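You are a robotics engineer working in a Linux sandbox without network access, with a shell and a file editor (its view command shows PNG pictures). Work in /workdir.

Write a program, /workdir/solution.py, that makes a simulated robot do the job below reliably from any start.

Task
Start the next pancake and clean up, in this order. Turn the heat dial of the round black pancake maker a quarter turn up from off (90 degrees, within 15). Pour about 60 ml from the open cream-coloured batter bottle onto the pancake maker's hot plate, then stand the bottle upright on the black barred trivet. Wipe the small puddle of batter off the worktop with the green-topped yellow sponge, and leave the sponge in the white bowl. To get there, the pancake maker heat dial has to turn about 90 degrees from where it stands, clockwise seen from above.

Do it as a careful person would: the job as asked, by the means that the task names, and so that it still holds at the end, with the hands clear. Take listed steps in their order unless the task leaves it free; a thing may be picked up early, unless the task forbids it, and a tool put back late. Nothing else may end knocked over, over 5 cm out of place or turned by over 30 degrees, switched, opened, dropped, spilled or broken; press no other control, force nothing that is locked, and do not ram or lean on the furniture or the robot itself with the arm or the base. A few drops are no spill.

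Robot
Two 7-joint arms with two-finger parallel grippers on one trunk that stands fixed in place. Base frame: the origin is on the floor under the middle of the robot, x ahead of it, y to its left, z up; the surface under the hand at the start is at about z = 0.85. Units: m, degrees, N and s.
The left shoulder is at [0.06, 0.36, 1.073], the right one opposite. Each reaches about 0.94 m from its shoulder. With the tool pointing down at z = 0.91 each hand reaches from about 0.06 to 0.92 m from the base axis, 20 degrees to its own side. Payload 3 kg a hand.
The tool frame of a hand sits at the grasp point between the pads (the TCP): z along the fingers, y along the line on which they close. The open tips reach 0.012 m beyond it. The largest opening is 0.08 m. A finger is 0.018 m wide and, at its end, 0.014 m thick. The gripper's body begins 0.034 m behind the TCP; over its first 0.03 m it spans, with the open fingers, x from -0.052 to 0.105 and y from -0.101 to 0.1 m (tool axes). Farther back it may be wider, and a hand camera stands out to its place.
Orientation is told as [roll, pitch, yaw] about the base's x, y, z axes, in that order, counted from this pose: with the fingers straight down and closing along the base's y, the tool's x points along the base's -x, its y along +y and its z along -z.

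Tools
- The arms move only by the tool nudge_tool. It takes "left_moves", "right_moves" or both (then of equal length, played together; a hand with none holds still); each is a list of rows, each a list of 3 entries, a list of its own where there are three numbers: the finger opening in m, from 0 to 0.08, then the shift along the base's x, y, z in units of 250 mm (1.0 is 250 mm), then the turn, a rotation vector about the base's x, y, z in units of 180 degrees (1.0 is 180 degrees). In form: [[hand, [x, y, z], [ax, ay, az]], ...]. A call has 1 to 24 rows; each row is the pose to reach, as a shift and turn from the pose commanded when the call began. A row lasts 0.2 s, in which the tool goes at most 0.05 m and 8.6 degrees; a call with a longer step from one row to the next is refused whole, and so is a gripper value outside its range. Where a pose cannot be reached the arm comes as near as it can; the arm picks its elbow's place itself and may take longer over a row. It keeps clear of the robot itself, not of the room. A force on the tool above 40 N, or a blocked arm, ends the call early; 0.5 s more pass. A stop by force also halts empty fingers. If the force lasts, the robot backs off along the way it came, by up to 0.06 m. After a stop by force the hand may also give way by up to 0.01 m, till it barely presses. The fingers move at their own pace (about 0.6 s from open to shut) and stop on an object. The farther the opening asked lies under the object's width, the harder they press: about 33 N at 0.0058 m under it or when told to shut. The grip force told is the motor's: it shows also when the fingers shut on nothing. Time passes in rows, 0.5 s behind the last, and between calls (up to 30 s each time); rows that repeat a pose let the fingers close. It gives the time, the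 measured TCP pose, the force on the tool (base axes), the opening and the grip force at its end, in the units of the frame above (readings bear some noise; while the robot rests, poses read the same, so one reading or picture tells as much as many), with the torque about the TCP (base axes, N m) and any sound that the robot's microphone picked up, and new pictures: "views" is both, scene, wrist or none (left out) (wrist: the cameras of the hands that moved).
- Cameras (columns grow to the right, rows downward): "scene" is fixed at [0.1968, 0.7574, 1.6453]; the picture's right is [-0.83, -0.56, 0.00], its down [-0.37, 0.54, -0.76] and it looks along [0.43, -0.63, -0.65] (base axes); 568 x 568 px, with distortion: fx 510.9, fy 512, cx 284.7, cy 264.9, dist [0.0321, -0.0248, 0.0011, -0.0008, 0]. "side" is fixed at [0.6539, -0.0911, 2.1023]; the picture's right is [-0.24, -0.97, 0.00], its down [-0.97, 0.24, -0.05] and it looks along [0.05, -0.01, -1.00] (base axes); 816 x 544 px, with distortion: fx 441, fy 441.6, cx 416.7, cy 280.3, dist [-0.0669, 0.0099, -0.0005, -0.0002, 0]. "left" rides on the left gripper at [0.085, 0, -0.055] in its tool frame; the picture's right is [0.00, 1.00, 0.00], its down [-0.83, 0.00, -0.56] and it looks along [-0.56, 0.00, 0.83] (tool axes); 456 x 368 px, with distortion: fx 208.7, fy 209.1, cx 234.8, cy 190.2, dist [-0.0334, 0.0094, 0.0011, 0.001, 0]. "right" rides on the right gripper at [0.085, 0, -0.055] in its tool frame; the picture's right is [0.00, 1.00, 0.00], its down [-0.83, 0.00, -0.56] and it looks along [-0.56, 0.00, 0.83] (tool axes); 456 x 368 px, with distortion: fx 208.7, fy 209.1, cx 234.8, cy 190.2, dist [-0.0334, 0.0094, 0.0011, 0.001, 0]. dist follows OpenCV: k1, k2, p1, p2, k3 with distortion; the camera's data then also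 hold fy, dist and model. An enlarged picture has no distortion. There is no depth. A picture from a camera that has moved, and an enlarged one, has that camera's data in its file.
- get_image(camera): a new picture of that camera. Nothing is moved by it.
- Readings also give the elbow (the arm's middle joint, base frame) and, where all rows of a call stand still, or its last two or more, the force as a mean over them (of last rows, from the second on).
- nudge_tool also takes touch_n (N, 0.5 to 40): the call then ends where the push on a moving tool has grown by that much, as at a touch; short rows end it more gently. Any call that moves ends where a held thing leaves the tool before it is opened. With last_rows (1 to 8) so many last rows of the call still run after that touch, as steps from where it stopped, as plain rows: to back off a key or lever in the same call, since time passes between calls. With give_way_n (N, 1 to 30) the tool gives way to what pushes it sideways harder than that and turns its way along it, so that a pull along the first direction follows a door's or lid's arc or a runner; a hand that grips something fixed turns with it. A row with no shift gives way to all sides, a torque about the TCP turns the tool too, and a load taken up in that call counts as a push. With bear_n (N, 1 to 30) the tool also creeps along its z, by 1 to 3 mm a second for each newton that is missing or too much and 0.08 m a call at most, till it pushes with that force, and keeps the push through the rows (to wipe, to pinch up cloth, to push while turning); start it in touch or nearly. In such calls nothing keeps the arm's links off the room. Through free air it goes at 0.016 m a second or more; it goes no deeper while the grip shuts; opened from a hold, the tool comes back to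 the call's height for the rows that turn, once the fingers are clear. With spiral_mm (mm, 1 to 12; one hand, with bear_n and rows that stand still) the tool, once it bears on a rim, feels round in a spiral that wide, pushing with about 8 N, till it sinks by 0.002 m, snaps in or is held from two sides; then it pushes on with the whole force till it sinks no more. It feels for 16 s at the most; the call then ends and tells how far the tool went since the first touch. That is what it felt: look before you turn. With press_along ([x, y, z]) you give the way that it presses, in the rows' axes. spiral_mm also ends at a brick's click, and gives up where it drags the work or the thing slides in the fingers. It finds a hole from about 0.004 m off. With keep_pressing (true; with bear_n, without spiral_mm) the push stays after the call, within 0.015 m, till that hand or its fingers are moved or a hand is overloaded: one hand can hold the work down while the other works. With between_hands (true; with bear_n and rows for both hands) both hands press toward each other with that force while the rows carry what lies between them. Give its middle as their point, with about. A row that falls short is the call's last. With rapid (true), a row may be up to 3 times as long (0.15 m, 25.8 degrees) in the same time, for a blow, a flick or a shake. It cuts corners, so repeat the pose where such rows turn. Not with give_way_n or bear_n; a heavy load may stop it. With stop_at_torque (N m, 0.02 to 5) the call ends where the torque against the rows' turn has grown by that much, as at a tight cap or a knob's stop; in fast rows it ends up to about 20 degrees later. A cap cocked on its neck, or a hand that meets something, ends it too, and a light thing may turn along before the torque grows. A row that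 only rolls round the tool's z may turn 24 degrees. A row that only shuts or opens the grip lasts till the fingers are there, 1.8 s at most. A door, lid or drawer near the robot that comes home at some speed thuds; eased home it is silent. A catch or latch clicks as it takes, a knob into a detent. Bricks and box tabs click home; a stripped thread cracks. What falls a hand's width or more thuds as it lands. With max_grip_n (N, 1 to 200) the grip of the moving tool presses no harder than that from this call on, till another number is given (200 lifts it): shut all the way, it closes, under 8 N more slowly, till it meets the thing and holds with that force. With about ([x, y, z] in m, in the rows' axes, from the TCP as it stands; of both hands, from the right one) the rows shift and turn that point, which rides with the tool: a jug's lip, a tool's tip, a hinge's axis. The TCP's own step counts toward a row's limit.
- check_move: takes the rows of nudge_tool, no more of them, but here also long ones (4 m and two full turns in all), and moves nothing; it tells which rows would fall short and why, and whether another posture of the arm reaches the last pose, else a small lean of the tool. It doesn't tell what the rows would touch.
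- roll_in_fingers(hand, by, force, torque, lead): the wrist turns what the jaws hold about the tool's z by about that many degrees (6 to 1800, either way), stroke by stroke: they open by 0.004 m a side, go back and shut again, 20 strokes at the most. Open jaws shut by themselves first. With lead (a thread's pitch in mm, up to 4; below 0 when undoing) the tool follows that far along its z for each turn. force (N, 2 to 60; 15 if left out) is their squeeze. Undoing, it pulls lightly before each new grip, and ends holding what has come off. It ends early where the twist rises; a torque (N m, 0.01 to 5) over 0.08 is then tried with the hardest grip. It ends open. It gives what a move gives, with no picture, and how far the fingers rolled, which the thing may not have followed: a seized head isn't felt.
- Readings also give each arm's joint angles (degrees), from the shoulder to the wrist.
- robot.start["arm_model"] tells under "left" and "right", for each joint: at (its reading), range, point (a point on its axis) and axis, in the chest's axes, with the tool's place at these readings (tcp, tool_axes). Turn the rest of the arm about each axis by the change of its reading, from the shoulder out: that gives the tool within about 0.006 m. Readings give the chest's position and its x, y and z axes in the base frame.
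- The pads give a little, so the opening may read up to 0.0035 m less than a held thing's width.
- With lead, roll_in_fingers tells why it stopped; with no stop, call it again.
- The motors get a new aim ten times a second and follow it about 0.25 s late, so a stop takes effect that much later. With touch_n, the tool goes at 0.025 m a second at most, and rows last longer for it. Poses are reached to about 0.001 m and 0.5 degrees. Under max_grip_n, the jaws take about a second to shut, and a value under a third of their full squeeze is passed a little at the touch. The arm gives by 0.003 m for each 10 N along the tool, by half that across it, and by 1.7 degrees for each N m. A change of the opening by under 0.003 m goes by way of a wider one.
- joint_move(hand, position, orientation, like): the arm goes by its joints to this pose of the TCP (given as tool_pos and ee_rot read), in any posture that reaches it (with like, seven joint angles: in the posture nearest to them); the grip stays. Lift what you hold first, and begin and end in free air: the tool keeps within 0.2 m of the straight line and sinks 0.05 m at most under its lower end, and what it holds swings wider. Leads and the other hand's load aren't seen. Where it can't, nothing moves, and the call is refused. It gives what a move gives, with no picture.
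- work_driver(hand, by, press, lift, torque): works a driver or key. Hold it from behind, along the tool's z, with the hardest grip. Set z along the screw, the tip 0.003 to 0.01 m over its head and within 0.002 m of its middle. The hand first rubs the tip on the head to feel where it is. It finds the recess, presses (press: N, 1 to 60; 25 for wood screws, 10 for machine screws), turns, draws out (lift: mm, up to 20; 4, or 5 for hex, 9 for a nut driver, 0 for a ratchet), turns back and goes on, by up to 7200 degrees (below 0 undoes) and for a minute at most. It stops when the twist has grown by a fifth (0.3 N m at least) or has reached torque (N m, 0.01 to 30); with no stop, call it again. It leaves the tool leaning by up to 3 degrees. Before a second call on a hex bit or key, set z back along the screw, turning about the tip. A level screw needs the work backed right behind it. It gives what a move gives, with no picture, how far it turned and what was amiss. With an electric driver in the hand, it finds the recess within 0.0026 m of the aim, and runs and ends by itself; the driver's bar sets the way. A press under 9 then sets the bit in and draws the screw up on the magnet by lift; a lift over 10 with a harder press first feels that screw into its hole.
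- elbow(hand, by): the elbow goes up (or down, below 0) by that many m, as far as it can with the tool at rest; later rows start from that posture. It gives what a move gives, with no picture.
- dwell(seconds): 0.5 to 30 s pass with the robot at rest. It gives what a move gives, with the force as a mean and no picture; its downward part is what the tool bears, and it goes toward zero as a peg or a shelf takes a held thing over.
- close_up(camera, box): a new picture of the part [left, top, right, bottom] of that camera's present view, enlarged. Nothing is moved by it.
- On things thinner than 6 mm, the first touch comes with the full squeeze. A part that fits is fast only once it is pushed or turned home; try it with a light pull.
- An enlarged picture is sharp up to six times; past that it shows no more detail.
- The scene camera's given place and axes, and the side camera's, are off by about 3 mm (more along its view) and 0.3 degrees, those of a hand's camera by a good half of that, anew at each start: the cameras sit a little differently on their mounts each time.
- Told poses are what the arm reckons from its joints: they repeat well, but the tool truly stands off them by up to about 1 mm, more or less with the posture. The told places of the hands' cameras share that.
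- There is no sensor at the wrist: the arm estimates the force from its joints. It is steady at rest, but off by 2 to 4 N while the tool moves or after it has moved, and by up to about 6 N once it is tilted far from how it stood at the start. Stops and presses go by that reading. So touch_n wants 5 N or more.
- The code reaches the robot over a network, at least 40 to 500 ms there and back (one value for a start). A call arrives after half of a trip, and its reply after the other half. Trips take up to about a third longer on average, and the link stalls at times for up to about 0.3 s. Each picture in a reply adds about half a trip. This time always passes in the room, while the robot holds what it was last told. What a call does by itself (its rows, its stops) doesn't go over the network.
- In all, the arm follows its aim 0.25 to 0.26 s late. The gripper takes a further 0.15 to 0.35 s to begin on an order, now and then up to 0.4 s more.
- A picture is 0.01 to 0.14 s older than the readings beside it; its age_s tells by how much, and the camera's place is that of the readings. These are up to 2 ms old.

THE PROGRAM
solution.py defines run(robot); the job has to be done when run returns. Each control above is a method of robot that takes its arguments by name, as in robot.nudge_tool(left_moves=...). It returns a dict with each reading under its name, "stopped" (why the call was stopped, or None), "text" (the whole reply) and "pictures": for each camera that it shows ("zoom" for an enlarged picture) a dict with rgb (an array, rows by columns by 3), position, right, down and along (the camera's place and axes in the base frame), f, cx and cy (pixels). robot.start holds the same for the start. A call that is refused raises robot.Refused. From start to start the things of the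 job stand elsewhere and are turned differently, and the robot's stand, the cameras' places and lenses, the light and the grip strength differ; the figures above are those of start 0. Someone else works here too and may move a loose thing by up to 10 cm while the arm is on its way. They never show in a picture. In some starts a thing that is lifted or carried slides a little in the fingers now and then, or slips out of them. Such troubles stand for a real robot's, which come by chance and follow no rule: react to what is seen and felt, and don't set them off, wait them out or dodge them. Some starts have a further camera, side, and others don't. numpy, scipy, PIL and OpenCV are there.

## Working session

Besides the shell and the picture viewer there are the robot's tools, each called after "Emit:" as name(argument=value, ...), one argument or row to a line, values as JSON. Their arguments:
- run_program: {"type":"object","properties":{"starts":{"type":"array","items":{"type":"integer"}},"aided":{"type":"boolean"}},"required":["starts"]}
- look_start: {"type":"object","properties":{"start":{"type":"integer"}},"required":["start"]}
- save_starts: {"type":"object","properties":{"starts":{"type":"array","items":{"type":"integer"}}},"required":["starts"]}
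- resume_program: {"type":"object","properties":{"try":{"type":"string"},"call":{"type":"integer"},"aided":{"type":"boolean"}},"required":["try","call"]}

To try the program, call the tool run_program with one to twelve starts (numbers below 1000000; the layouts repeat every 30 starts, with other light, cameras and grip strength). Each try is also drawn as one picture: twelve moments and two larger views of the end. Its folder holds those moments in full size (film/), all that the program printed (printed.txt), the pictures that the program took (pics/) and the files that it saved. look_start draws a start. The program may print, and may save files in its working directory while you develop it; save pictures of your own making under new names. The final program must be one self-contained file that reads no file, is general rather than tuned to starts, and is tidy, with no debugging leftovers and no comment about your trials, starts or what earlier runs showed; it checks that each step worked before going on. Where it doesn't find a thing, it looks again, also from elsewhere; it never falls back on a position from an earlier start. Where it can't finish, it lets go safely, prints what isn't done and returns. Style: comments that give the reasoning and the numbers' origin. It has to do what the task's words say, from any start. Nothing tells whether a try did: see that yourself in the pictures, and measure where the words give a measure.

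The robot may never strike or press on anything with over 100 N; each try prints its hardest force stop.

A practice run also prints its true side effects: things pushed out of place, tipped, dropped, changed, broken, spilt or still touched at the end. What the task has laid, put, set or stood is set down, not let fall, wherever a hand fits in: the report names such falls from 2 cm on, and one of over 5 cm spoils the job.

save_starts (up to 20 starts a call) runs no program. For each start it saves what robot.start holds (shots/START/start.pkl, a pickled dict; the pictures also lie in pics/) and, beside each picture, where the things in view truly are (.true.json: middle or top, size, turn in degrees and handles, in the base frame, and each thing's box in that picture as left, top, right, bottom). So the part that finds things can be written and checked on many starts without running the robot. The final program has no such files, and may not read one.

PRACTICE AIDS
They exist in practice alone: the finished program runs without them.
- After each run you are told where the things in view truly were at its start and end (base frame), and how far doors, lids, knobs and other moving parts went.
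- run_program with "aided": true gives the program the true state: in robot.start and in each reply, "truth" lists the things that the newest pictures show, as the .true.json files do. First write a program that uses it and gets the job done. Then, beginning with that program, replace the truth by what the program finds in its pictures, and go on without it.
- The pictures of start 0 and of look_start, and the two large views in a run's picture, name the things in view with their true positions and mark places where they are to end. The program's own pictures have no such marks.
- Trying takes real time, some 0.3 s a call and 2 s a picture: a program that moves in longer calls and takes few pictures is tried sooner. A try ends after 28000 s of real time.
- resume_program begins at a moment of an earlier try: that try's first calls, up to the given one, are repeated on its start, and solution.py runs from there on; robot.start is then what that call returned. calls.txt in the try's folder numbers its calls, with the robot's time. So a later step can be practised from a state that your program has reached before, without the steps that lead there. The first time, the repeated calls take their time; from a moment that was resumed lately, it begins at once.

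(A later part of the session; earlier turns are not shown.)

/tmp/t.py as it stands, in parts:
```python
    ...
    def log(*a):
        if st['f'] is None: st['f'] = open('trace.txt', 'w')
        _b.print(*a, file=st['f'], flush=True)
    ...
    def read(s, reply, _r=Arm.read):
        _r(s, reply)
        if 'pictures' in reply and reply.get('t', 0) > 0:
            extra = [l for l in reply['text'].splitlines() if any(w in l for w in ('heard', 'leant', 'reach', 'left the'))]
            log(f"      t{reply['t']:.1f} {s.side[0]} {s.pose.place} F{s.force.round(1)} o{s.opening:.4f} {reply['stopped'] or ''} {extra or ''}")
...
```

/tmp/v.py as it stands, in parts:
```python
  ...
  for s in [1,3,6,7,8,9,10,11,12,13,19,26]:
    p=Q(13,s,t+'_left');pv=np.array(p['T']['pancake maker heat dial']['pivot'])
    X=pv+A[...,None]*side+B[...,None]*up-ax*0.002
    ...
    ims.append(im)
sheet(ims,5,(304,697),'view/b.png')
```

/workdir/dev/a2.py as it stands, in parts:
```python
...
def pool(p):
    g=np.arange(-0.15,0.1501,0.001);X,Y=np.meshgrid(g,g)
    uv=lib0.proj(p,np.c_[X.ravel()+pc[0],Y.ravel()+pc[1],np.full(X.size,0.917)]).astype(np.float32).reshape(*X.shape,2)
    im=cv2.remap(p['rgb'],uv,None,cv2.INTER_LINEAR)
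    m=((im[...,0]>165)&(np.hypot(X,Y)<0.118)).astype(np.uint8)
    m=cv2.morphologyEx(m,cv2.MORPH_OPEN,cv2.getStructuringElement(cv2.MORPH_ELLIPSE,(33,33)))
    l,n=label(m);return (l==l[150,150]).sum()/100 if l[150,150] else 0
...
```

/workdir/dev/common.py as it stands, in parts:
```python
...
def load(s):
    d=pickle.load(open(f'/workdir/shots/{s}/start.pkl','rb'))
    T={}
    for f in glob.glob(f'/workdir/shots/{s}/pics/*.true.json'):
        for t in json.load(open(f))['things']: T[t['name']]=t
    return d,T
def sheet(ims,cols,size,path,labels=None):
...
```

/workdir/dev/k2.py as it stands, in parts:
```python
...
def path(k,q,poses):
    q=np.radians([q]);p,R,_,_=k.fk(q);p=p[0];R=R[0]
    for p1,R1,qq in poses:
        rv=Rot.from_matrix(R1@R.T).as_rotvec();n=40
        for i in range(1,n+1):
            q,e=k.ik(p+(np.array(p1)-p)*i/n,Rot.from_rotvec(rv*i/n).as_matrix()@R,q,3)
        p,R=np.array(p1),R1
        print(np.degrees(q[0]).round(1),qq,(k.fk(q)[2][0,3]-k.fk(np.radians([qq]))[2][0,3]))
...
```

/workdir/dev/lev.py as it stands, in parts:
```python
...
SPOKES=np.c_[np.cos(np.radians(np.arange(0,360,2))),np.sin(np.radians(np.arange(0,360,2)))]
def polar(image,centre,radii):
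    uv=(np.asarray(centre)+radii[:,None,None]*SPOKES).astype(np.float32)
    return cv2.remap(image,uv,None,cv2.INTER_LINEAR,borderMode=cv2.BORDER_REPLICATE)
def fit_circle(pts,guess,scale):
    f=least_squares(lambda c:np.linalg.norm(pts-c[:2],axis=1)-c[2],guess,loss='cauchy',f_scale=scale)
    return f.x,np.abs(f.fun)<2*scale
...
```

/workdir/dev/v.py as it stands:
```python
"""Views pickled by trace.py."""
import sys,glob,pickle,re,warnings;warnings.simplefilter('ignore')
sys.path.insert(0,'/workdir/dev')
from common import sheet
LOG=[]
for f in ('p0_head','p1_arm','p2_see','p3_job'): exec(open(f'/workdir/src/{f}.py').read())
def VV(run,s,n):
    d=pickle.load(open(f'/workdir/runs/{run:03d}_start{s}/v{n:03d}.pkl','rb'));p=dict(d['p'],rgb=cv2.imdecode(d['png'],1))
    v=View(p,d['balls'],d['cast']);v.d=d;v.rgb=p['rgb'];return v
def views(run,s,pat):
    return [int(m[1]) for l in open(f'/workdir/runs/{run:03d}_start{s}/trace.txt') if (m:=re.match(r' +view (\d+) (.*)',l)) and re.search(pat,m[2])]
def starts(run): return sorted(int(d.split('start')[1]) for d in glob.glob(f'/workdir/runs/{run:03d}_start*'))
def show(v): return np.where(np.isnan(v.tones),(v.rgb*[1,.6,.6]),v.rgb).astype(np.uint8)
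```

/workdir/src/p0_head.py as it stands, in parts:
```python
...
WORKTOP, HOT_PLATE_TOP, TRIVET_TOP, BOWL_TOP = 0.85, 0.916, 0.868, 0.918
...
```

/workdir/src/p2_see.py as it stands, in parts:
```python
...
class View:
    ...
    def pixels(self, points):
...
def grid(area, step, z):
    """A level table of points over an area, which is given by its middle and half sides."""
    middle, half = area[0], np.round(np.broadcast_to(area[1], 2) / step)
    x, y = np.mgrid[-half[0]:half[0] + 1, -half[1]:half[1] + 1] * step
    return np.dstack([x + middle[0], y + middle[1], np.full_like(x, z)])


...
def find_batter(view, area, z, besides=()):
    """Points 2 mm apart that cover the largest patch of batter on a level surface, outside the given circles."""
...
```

View /workdir/view/a.png

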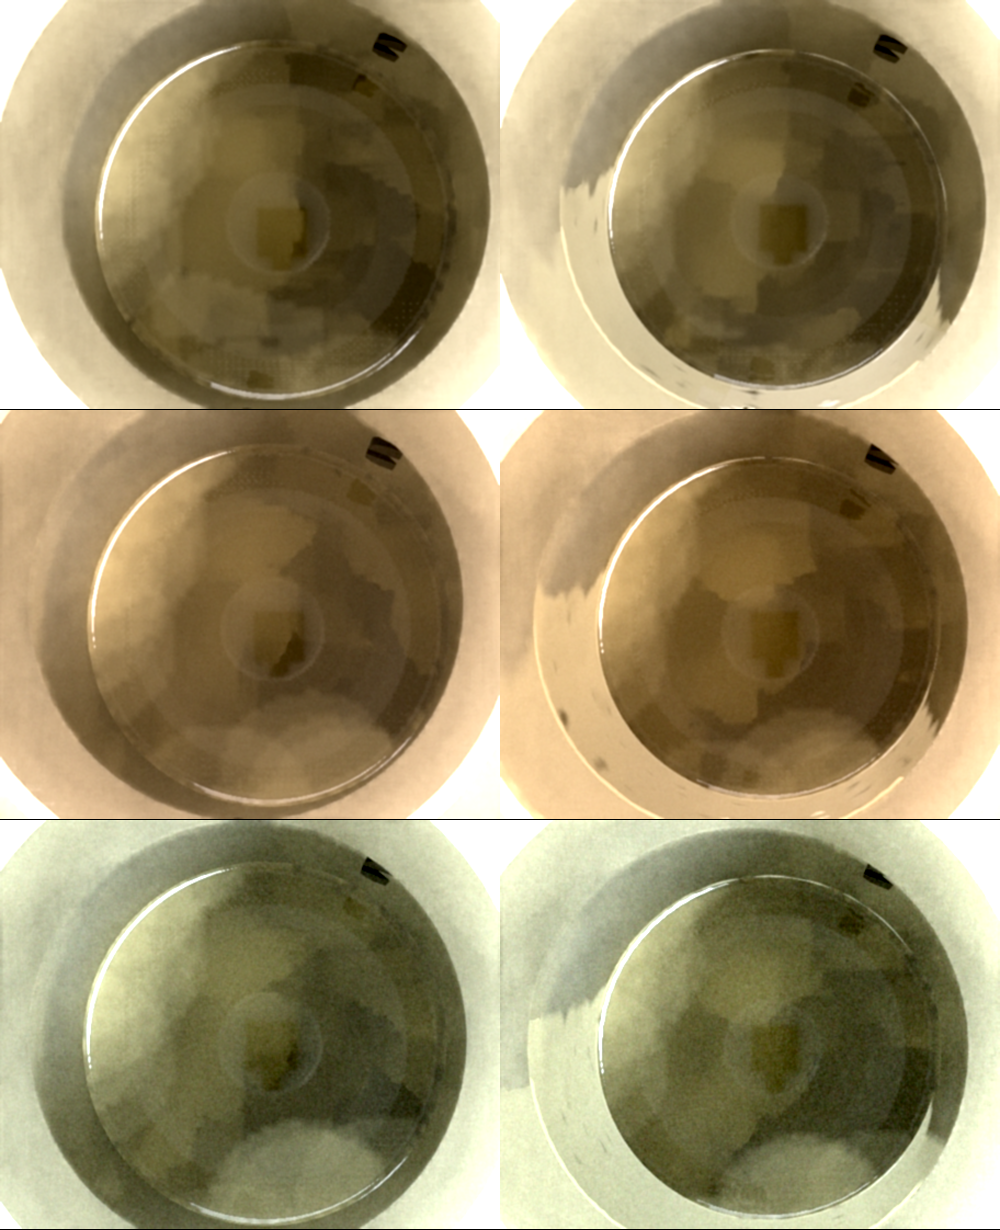

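```bash
cd /workdir && cat > dev/a11.py <<'EOF'
import sys;sys.path.insert(0,'/workdir/dev')
from v import *
from lev import polar,fit_circle,SPOKES
from scipy.optimize import least_squares
ANG=np.arange(0,360,2)
def ridge(p,s1,s2):
    g=np.log(p['rgb'].astype(np.float32).mean(2)+10)
    return cv2.GaussianBlur(g,(0,0),s1)-cv2.GaussianBlur(g,(0,0),s2)
UL=(ANG>=180)&(ANG<=250);LR=(ANG>=44)&(ANG<=108)
def glint(p):
    R=ridge(p,.8,3);Rc=np.clip(R-.02,0,.15);radii=np.arange(142,170.);best=(0,)
    for u in np.arange(225,275,1.5):
        for v in np.arange(180,230,1.5):
            P=polar(Rc,[u,v],radii);s=P[:,UL].mean(1)*P[:,LR].mean(1);i=s.argmax()
            if s[i]>best[0]: best=(s[i],u,v,radii[i])
    c=np.array(best[1:])
    for _ in range(2):
        rr=c[2]+np.arange(-3,3,.1);P=polar(R,c[:2],rr);ok=(UL|LR)&(P.max(0)>.04)
        c,inl=fit_circle(c[:2]+(rr[P.argmax(0)][:,None]*SPOKES)[ok],c,.5)
    return c
def mirror(p,c):
    R=np.clip(ridge(p,.9,2.5),-.01,.05);radii=np.arange(40,52,.25);c=c[:2]
    for step,sp in((1,12),(.2,1.2)):
        out=[]
        for du in np.arange(-sp,sp+.01,step):
            for dv in np.arange(-sp,sp+.01,step):
                s=polar(R,c+[du,dv],radii).mean(1);i=s.argmax();out.append((s[i],c[0]+du,c[1]+dv,radii[i]))
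        best=max(out);c=np.array(best[1:3]);radii=best[3]+np.arange(-1,1,.03)
    return np.array(best[1:])
strips=[]
for s in (33,34,35,37,39,40,44):
    d=f'/workdir/runs/022_start{s}/';o=[];rad=[]
    for n in('l0','l1'):
        ps=pickle.load(open(d+n+'.pkl','rb'));G=np.array([glint(p) for p in ps]);M=np.array([mirror(p,g) for p,g in zip(ps,G)]);f=ps[0]['f']
        o.append((f*.0405/G[:,2].mean(),f*.0195/M[:,2].mean()/2))
        if s in(33,39):strips.append(cv2.resize(polar(ps[0]['rgb'],G[0,:2],G[0,2]+np.arange(-12,12,.25)),None,fx=7,fy=1))
    o=np.array(o);print(s,o.round(4).ravel(),'glint,mirror',((o[1]-o[0])*5281).round(1),'pool',np.loadtxt(d+'flow.txt')[-1,3])
cv2.imwrite('/workdir/view/a.png',np.clip(np.vstack(strips)[...,::-1]*1.6,0,255).astype(np.uint8))
EOF
python3 dev/a11.py; for s in 34 35 37; do echo == $s; grep -E "^ +t[0-9.]+ r |>>" runs/022_start$s/trace.txt | sed -E 's/^ +t([0-9.]+) r \[ *([-0-9.]+) +([-0-9.]+) +([0-9.]+) *\] F\[.*\] o([0-9.]+).*/\1 \4 \5/' | awk '/>>/{printf "\n%s\n",substr($0,1,60);next} $3<0.07995&&$3>0.06&&$3!=0.072{printf "%s z%.3f %.1f | ",$1,$2,$3*1000}' | head -12 | cut -c1-900; done
```

```text
33 [0.1989 0.1682 0.2086 0.1794] glint,mirror [51.1 59.3] pool 63.4
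34 [0.2033 0.1747 0.2004 0.1821] glint,mirror [-15.2  39.1] pool 74.2
35 [0.2185 0.1694 0.2268 0.1812] glint,mirror [44. 62.] pool 57.1
37 [0.2022 0.1732 0.2077 0.1652] glint,mirror [ 28.9 -42.6] pool 68.9
39 [0.1981 0.1676 0.2084 0.1787] glint,mirror [54.7 58.4] pool 63.4
40 [0.1986 0.1693 0.2071 0.1793] glint,mirror [45.2 52.8] pool 75.7
44 [0.1979 0.1681 0.2068 0.1776] glint,mirror [47.4 50.3] pool 65.6
== 34

>> The heat dial stands at 88 degrees.
100.9 z0.945 77.5 | 108.7 z0.945 79.4 | 110.1 z0.954 79.4 | 112.1 z1.046 79.4 | 123.1 z1.044 79.4 | 129.0 z1.045 79.4 | 134.9 z1.045 78.1 | 139.0 z1.045 76.4 | 144.7 z1.044 76.4 | 169.6 z1.045 76.2 | 171.3 z1.045 76.2 | 174.4 z1.044 76.2 | 178.1 z1.044 76.2 | 
>> About 74 ml of batter are on the hot plate.

>> Setback: the bottle has slid toward the finger tips.
215.3 z1.045 76.2 | 219.3 z0.965 76.2 | 221.8 z0.949 76.2 | 279.5 z0.945 64.0 | 287.4 z0.945 79.2 | 288.8 z0.955 79.2 | 290.9 z1.044 79.2 | 296.7 z1.045 79.2 | 301.8 z0.983 79.2 | 304.5 z0.963 79.2 | 
>> The bottle stands on the trivet.

>> The puddle is wiped up.

>> The sponge lies in the bowl.
== 35

>> The heat dial stands at 88 degrees.
89.8 z0.945 79.4 | 91.1 z0.955 79.4 | 93.0 z1.045 79.4 | 103.8 z1.045 77.0 | 
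>> Setback: the bottle has slid toward the finger tips.
113.2 z1.046 77.0 | 117.1 z0.966 77.0 | 119.6 z0.947 77.0 | 164.8 z0.945 78.8 | 171.3 z0.945 79.4 | 172.7 z0.955 79.4 | 174.6 z1.044 79.4 | 184.8 z1.044 79.4 | 189.9 z1.045 79.4 | 195.6 z1.045 76.6 | 199.5 z1.045 76.6 | 204.9 z1.045 76.6 | 228.1 z1.045 76.6 | 229.4 z1.045 76.6 | 230.7 z1.045 76.6 | 232.1 z1.045 76.6 | 234.3 z1.044 76.6 | 237.8 z1.044 76.6 | 
>> About 57 ml of batter are on the hot plate.

>> Setback: the bottle has slid toward the finger tips.
273.1 z1.045 76.6 | 277.0 z0.965 76.6 | 279.4 z0.948 76.3 | 333.6 z0.945 79.1 | 340.1 z0.945 79.4 | 341.4 z0.955 79.4 | 344.1 z1.045 64.0 | 
>> Setback: the right arm did not get through: stopped in ro
394.6 z0.946 75.2 | 401.4 z0.945 78.4 | 407.7 z0.945 79.4 | 409.0 z0.955 79.4 | 411.0 z1.045 79.4 | 416.4 z1.045 79.4 | 421.4 z0.983 77.0 | 423.9 z0.965 77.0 | 
>> The bottle stands on the trivet.
== 37

>> The heat dial stands at 87 degrees.
107.6 z0.945 77.0 | 115.3 z0.945 79.3 | 116.9 z0.955 79.3 | 120.0 z1.045 68.7 | 
>> Setback: the right arm did not get through: stopped in ro
121.8 z1.045 79.6 | 133.0 z1.242 79.6 | 135.0 z1.250 79.6 | 136.3 z1.250 79.6 | 144.3 z1.269 79.6 | 153.5 z1.160 79.6 | 154.9 z1.155 79.6 | 157.6 z1.045 79.6 | 160.4 z0.945 79.6 | 162.9 z0.945 79.6 | 165.1 z0.945 79.6 | 169.2 z0.945 79.3 | 170.8 z0.955 79.3 | 173.0 z1.045 79.3 | 185.8 z1.045 79.3 | 192.8 z1.045 75.7 | 198.8 z1.045 75.7 | 203.0 z1.044 74.7 | 208.9 z1.045 74.4 | 236.1 z1.044 74.2 | 238.0 z1.044 74.2 | 240.3 z1.045 74.2 | 244.1 z1.044 74.2 | 
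>> About 69 ml of batter are on the hot plate.

>> Setback: the bottle has slid toward the finger tips.
283.5 z1.045 74.2 | 287.6 z0.966 74.2 | 290.1 z0.951 74.1 | 352.6 z0.945 78.9 | 360.8 z0.945 79.3 | 362.5 z0.955 79.3 | 364.6 z1.045 79.3 | 371.4 z1.045 79.3 | 376.6 z0.983 79.3 | 379.6 z0.963 79.3 | 
>> The bottle stands on the trivet.

>> The puddle is wiped up.
```

View /workdir/view/a.png

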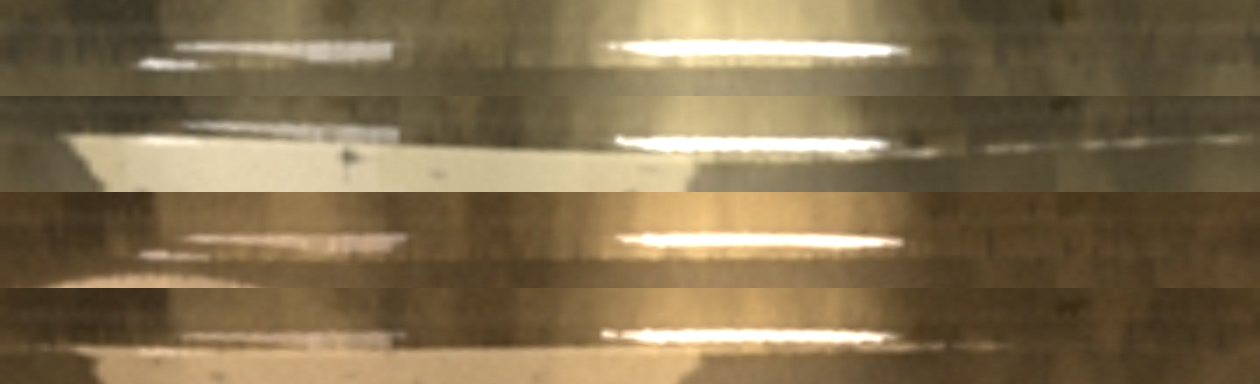

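```bash
cd /workdir && cat > /tmp/c.py <<'EOF'
import sys;sys.path.insert(0,'/workdir/dev')
from v import *
ims=[]
for s in (33,34,35,37,40,44):
    vs=views(22,s,'poured')
    for n in (vs[-3],vs[-1]):
        v=VV(22,s,n);pm=v.d['places']['pancake maker'];G=grid((pm,.16),.001,HOT_PLATE_TOP+.0036)
        im=cv2.remap(v.rgb,v.pixels(G),None,cv2.INTER_LINEAR);pool=find_batter(v,(pm,.11),HOT_PLATE_TOP+.0036)
        M=np.zeros(im.shape[:2],np.uint8);ij=np.round((pool[:,:2]-G[0,0,:2])/.001).astype(int);M[ij[:,0],ij[:,1]]=1;M=cv2.dilate(M,np.ones((2,2),np.uint8))
        cv2.drawContours(im,cv2.findContours(M,0,1)[0],-1,(255,0,0));cv2.putText(im,f'{s} {len(pool)*.0144:.0f}',(4,20),0,.7,(0,0,255),2);ims.append(im)
    print(s,v.eye,[l.split()[:3] for l in open(f'runs/022_start{s}/calls.txt')][:0])
sheet(ims,4,(321,321),'/workdir/view/a.png')
EOF
python3 /tmp/c.py; for s in 34 40; do n=$(grep -n "poured" runs/022_start$s/trace.txt | sed -n 2p | cut -d: -f1); sed -n "$((n-1)),$((n+9))p" runs/022_start$s/trace.txt | cut -c1-90; done
python3 - <<'EOF'
import re
s=open('/workdir/dev/a11.py').read()
s=s.replace("LR=(ANG>=44)&(ANG<=108)","LR=(ANG>=66)&(ANG<=106)")
s=s.replace("    for _ in range(2):\n        rr=c[2]+np.arange(-3,3,.1);P=polar(R,c[:2],rr);ok=(UL|LR)&(P.max(0)>.04)\n",
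"""    C=p['rgb'].astype(np.float32);k=np.median((C[...,2]/(C[...,0]+1))[120:280,170:330]);W=cv2.GaussianBlur(C[...,2]-k*C[...,0],(0,0),.8)
    Bl=cv2.GaussianBlur(C.mean(2),(0,0),.7)
    for _ in range(3):
        rr=c[2]+np.arange(-10,10,.1);P=ndimage.uniform_filter1d(polar(Bl,c[:2],rr),3,axis=1)
        P=(P[30:-30]-np.maximum(P[:-60],np.minimum.reduce([P[30+j:len(P)-30+j] for j in range(5,31,5)])))[25:-25];rr=rr[55:-55];ok=(UL|LR)&(P.max(0)>3)
""")
s=s.replace("if s in(33,39)","if s in(33,39,40,44)")
open('/workdir/dev/a11.py','w').write(s.replace('view/a.png','view/b.png'))
EOF
python3 dev/a11.py
```

```text
33 [0.5537 0.4059 1.3205] []
34 [0.5778 0.3679 1.3204] []
35 [0.5779 0.3732 1.3204] []
37 [0.5553 0.3544 1.32  ] []
40 [0.4963 0.3941 1.3203] []
44 [0.5804 0.3691 1.321 ] []
      t169.6 r [0.7074 0.1498 1.0447] F[-1.5  2.4 -2.5] o0.0762  
   view 23 left poured poured_
    batter 30.1 cm2 [0.7345 0.2801 0.9196]
      t171.3 r [0.7075 0.1497 1.0448] F[-1.9  1.8 -2.1] o0.0762  
   view 24 left poured poured_
    batter 89.8 cm2 [0.7339 0.2801 0.9196]
      t174.4 r [0.7076 0.1497 1.0444] F[-1.7  1.6 -0.7] o0.0762  
      t178.1 r [0.7079 0.15   1.0442] F[-0.5  3.8 -1. ] o0.0762  
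   view 25 left poured poured_
    batter 204.1 cm2 [0.7352 0.2772 0.9196]
      t187.7 l [0.7123 0.1874 1.2684] F[-2.1  2.6 -0.5] o0.0796  
      t167.4 r [0.6603 0.2039 1.0453] F[-7.  -1.1 -4.4] o0.0792  
   view 23 left poured poured_
    batter 35.4 cm2 [0.6757 0.3435 0.9196]
      t169.1 r [0.6603 0.2039 1.0452] F[-7.6 -1.  -4.8] o0.0792  
   view 24 left poured poured_
    batter 104.8 cm2 [0.6753 0.3425 0.9196]
      t171.6 r [0.66   0.2041 1.0446] F[-4.8  0.3 -4.3] o0.0792  
      t175.2 r [0.6603 0.2038 1.0449] F[-5.5 -2.6 -4.7] o0.0792  
   view 25 left poured poured_
    batter 208.8 cm2 [0.6766 0.3437 0.9196]
      t183.5 l [0.6916 0.241  1.2687] F[-1.1 -1.5  2.1] o0.0799  
33 [0.1985 0.1683 0.2091 0.1794] glint,mirror [56.1 58.4] pool 63.4
34 [0.1738 0.1896 0.2082 0.1828] glint,mirror [181.5 -36.1] pool 74.2
35 [0.1994 0.1833 0.2128 0.1854] glint,mirror [70.9 11. ] pool 57.1Traceback (most recent call last):
  File "/workdir/dev/a11.py", line 37, in <module>
    ps=pickle.load(open(d+n+'.pkl','rb'));G=np.array([glint(p) for p in ps]);M=np.array([mirror(p,g) for p,g in zip(ps,G)]);f=ps[0]['f']
                                                      ~~~~~^^^
  File "/workdir/dev/a11.py", line 20, in glint
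    rr=c[2]+np.arange(-10,10,.1);P=ndimage.uniform_filter1d(polar(Bl,c[:2],rr),3,axis=1)
       ~^^^
IndexError: index 2 is out of bounds for axis 0 with size 0
```

View /workdir/view/a.png

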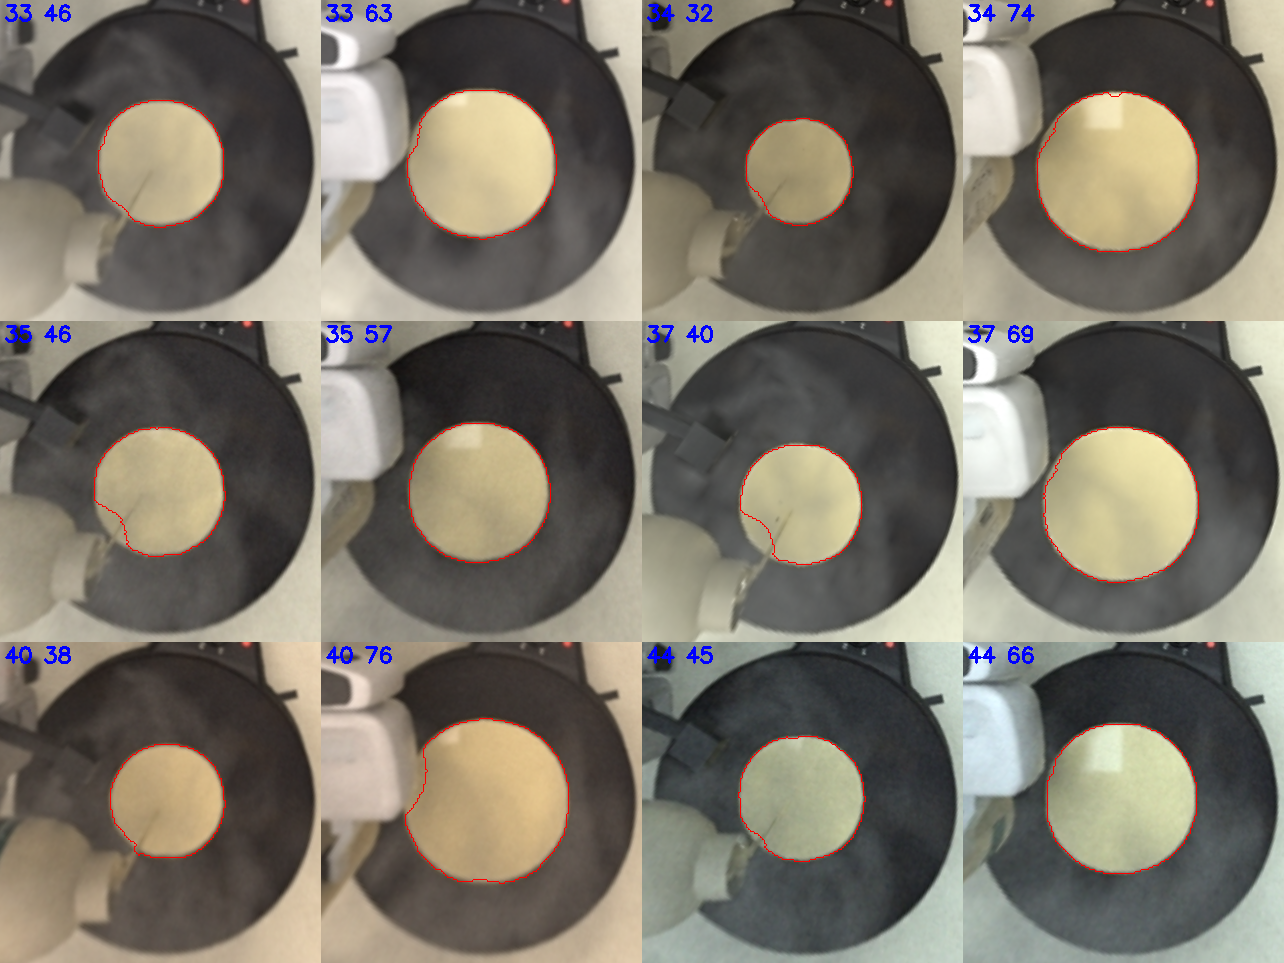

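View /workdir/view/b.png

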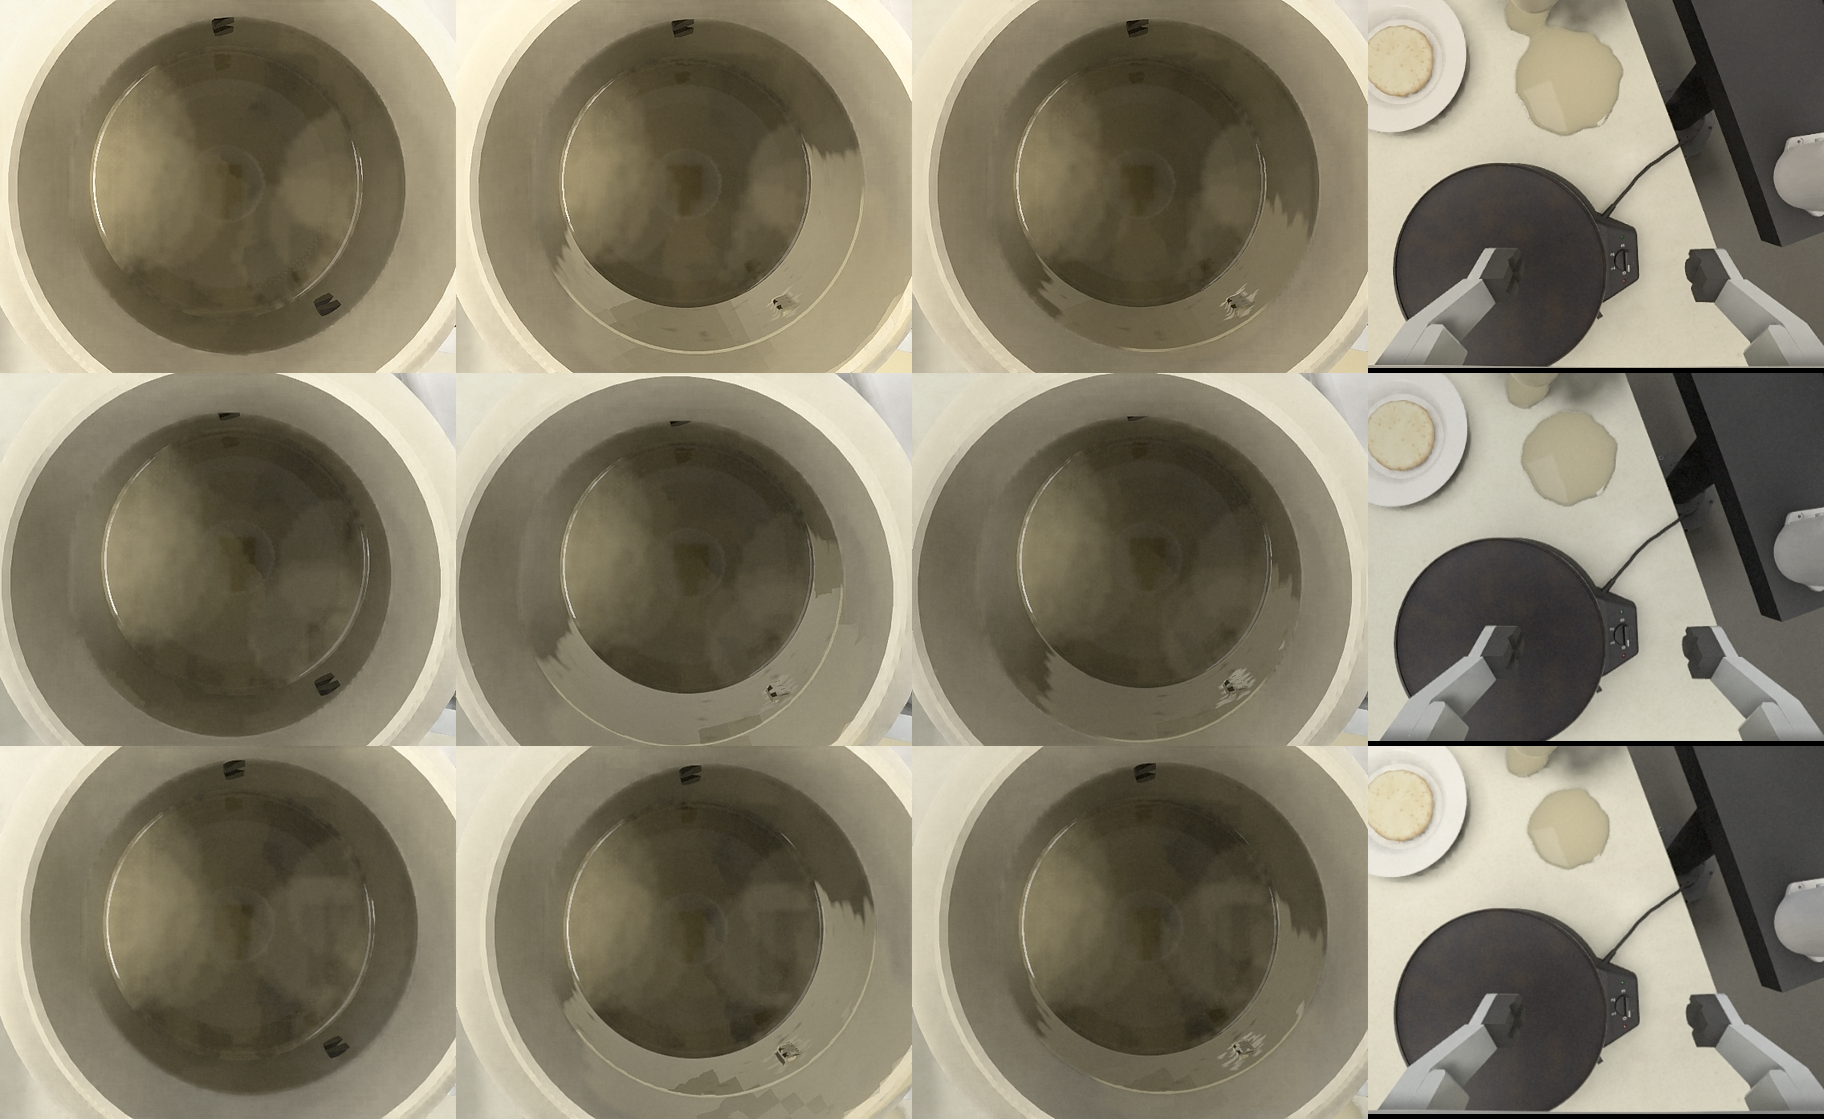

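```bash
cd /workdir && cat > dev/a11.py <<'EOF'
import sys;sys.path.insert(0,'/workdir/dev')
from v import *
from lev import polar,fit_circle,SPOKES
ANG=np.arange(0,360,2)
def ridge(g,s1,s2): return cv2.GaussianBlur(g,(0,0),s1)-cv2.GaussianBlur(g,(0,0),s2)
def hough(R,c,span,radii,score,steps=(2,.5,.15)):
    for step in steps:
        out=[]
        for du in np.arange(-span,span+.01,step):
            for dv in np.arange(-span,span+.01,step):
                s=score(polar(R,c+[du,dv],radii));i=s.argmax();out.append((s[i],c[0]+du,c[1]+dv,radii[i]))
        best=max(out);c=np.array(best[1:3]);radii=best[3]+np.arange(-1.5,1.5,.1)*step;span=1.5*step
    return np.array(best[1:])
def mirror(p):
    g=np.log(p['rgb'].astype(np.float32).mean(2)+10)
    return hough(np.clip(ridge(g,1,3),-.01,.04),np.array([250.,205]),36,np.arange(41,49,.7),lambda P:P.mean(1))
if __name__=='__main__':
  ims=[]
  for s in (33,34,35,37,39,40,44):
    d=f'/workdir/runs/022_start{s}/';o=[]
    for n in('l0','l1'):
        ps=pickle.load(open(d+n+'.pkl','rb'));M=np.array([mirror(p) for p in ps]);f=ps[0]['f']
        o.append(f*.0195/M[:,2]/2);print(s,n,M.round(1).tolist(),[round(p['position'][2],4) for p in ps])
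        c=cv2.getRectSubPix(ps[0]['rgb'],(380,380),tuple(map(float,M[0,:2]))).astype(np.float32)
        lo,hi=np.percentile(c[70:310,70:310],[0.2,97]);ims.append((np.clip((c-lo)/(hi*1.1-lo),0,1)**.8*255).astype(np.uint8))
    print('   ',((o[1]-o[0])*5281).round(),'pool',np.loadtxt(d+'flow.txt')[-1,3])
  sheet(ims[2:8]+ims[10:12],4,(420,420),'/workdir/view/a.png')
EOF
python3 dev/a11.py
```

```text
33 l0 [[253.5, 203.6, 45.6], [241.5, 204.2, 45.5], [265.0, 203.8, 45.6]] [np.float64(1.218), np.float64(1.2187), np.float64(1.2176)]
33 l1 [[254.2, 201.5, 42.8], [242.5, 202.5, 42.9], [263.7, 202.0, 42.7]] [np.float64(1.2185), np.float64(1.2187), np.float64(1.2178)]
    [58. 55. 62.] pool 63.4
34 l0 [[218.4, 196.5, 45.1], [258.2, 223.4, 38.0], [229.8, 196.2, 45.2]] [np.float64(1.2179), np.float64(1.2178), np.float64(1.2174)]
34 l1 [[222.6, 197.2, 42.8], [270.0, 215.5, 41.9], [232.6, 198.4, 42.8]] [np.float64(1.2179), np.float64(1.2175), np.float64(1.217)]
    [ 48. -99.  50.] pool 74.2
35 l0 [[225.4, 193.2, 45.4], [212.2, 195.2, 44.5], [235.0, 194.2, 45.3]] [np.float64(1.2181), np.float64(1.2181), np.float64(1.2183)]
35 l1 [[227.6, 194.6, 42.7], [216.2, 196.6, 42.0], [238.5, 194.6, 42.6]] [np.float64(1.2178), np.float64(1.2176), np.float64(1.2181)]
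    [58. 55. 56.] pool 57.1
37 l0 [[263.8, 232.5, 43.5], [210.8, 165.2, 45.8], [217.0, 198.5, 45.8]] [np.float64(1.2191), np.float64(1.2186), np.float64(1.219)]
37 l1 [[237.5, 203.4, 42.6], [239.4, 237.0, 47.7], [217.5, 194.5, 43.6]] [np.float64(1.2179), np.float64(1.2179), np.float64(1.2182)]
    [ 20. -36.  45.] pool 68.9
39 l0 [[248.2, 200.0, 45.8], [236.3, 200.6, 45.7], [260.4, 201.2, 45.8]] [np.float64(1.218), np.float64(1.218), np.float64(1.2175)]
39 l1 [[246.4, 204.2, 42.9], [235.0, 204.2, 43.1], [257.4, 203.0, 43.0]] [np.float64(1.2182), np.float64(1.2185), np.float64(1.2187)]
    [61. 54. 57.] pool 63.4
40 l0 [[252.6, 209.5, 45.6], [240.4, 209.5, 45.3], [263.2, 210.2, 45.2]] [np.float64(1.2182), np.float64(1.2182), np.float64(1.2173)]
40 l1 [[253.4, 207.6, 43.0], [242.2, 207.7, 42.8], [264.5, 208.4, 42.7]] [np.float64(1.2176), np.float64(1.2184), np.float64(1.218)]
    [54. 51. 52.] pool 75.7
44 l0 [[245.6, 203.7, 45.7], [232.4, 203.4, 45.8], [256.2, 204.8, 45.4]] [np.float64(1.2179), np.float64(1.2186), np.float64(1.2184)]
44 l1 [[248.0, 208.0, 43.1], [236.2, 206.8, 43.3], [259.2, 206.8, 43.3]] [np.float64(1.2176), np.float64(1.2179), np.float64(1.218)]
    [54. 50. 44.] pool 65.6
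```

View /workdir/view/a.png

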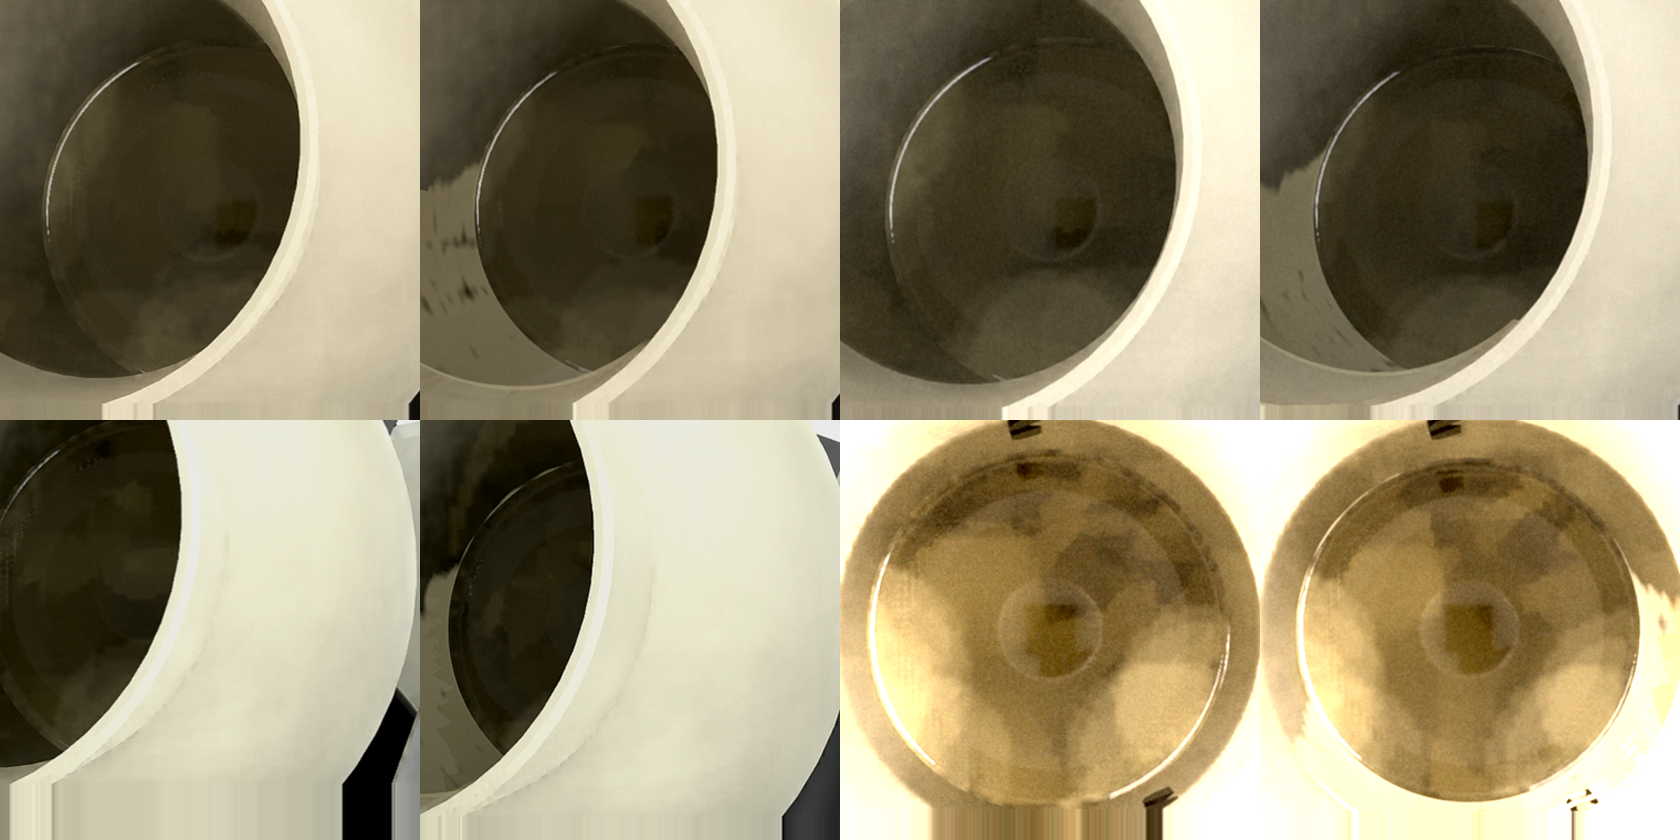

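```bash
cd /workdir && cat > dev/a12.py <<'EOF'
import sys;sys.path.insert(0,'/workdir/dev')
from a11 import *
rows=[]
for s in (33,39,40,44):
    d=f'/workdir/runs/022_start{s}/'
    for n in('l0','l1'):
        ps=pickle.load(open(d+n+'.pkl','rb'));p=ps[0];m=mirror(p)
        g=np.log(p['rgb'].astype(np.float32).mean(2)+10);R=np.clip(ridge(g,.8,3)-.02,0,.15)
        UL=(ANG>=150)&(ANG<=260);LR=(ANG<=106)
        c=hough(R,m[:2],12,np.arange(146,168.),lambda P:P[:,UL].mean(1)*P[:,LR].mean(1))
        rr=np.arange(112,192,.5);P=polar(p['rgb'].astype(np.float32),c[:2],rr)
        lo,hi=np.percentile(P[:80],[0.2,93]);P=(np.clip((P-lo)/(hi*1.4-lo),0,1)**.8*255).astype(np.uint8)
        P=cv2.resize(P,None,fx=7,fy=1.25)
        for r in range(120,191,10):
            y=int((r-112)*2.5);P[y,:12]=255,0,0;P[y,-12:]=255,0,0;P[y,630:636]=255,0,0;cv2.putText(P,str(r),(14,y+4),0,.35,(255,0,0))
        cv2.putText(P,f'{s} {n} {c[2]:.1f}',(60,16),0,.55,(0,255,255),1);P[0]=255;rows.append(P)
cv2.imwrite('/workdir/view/a.png',np.vstack(rows)[...,::-1])
EOF
python3 dev/a12.py
```

```text
(no output)
```

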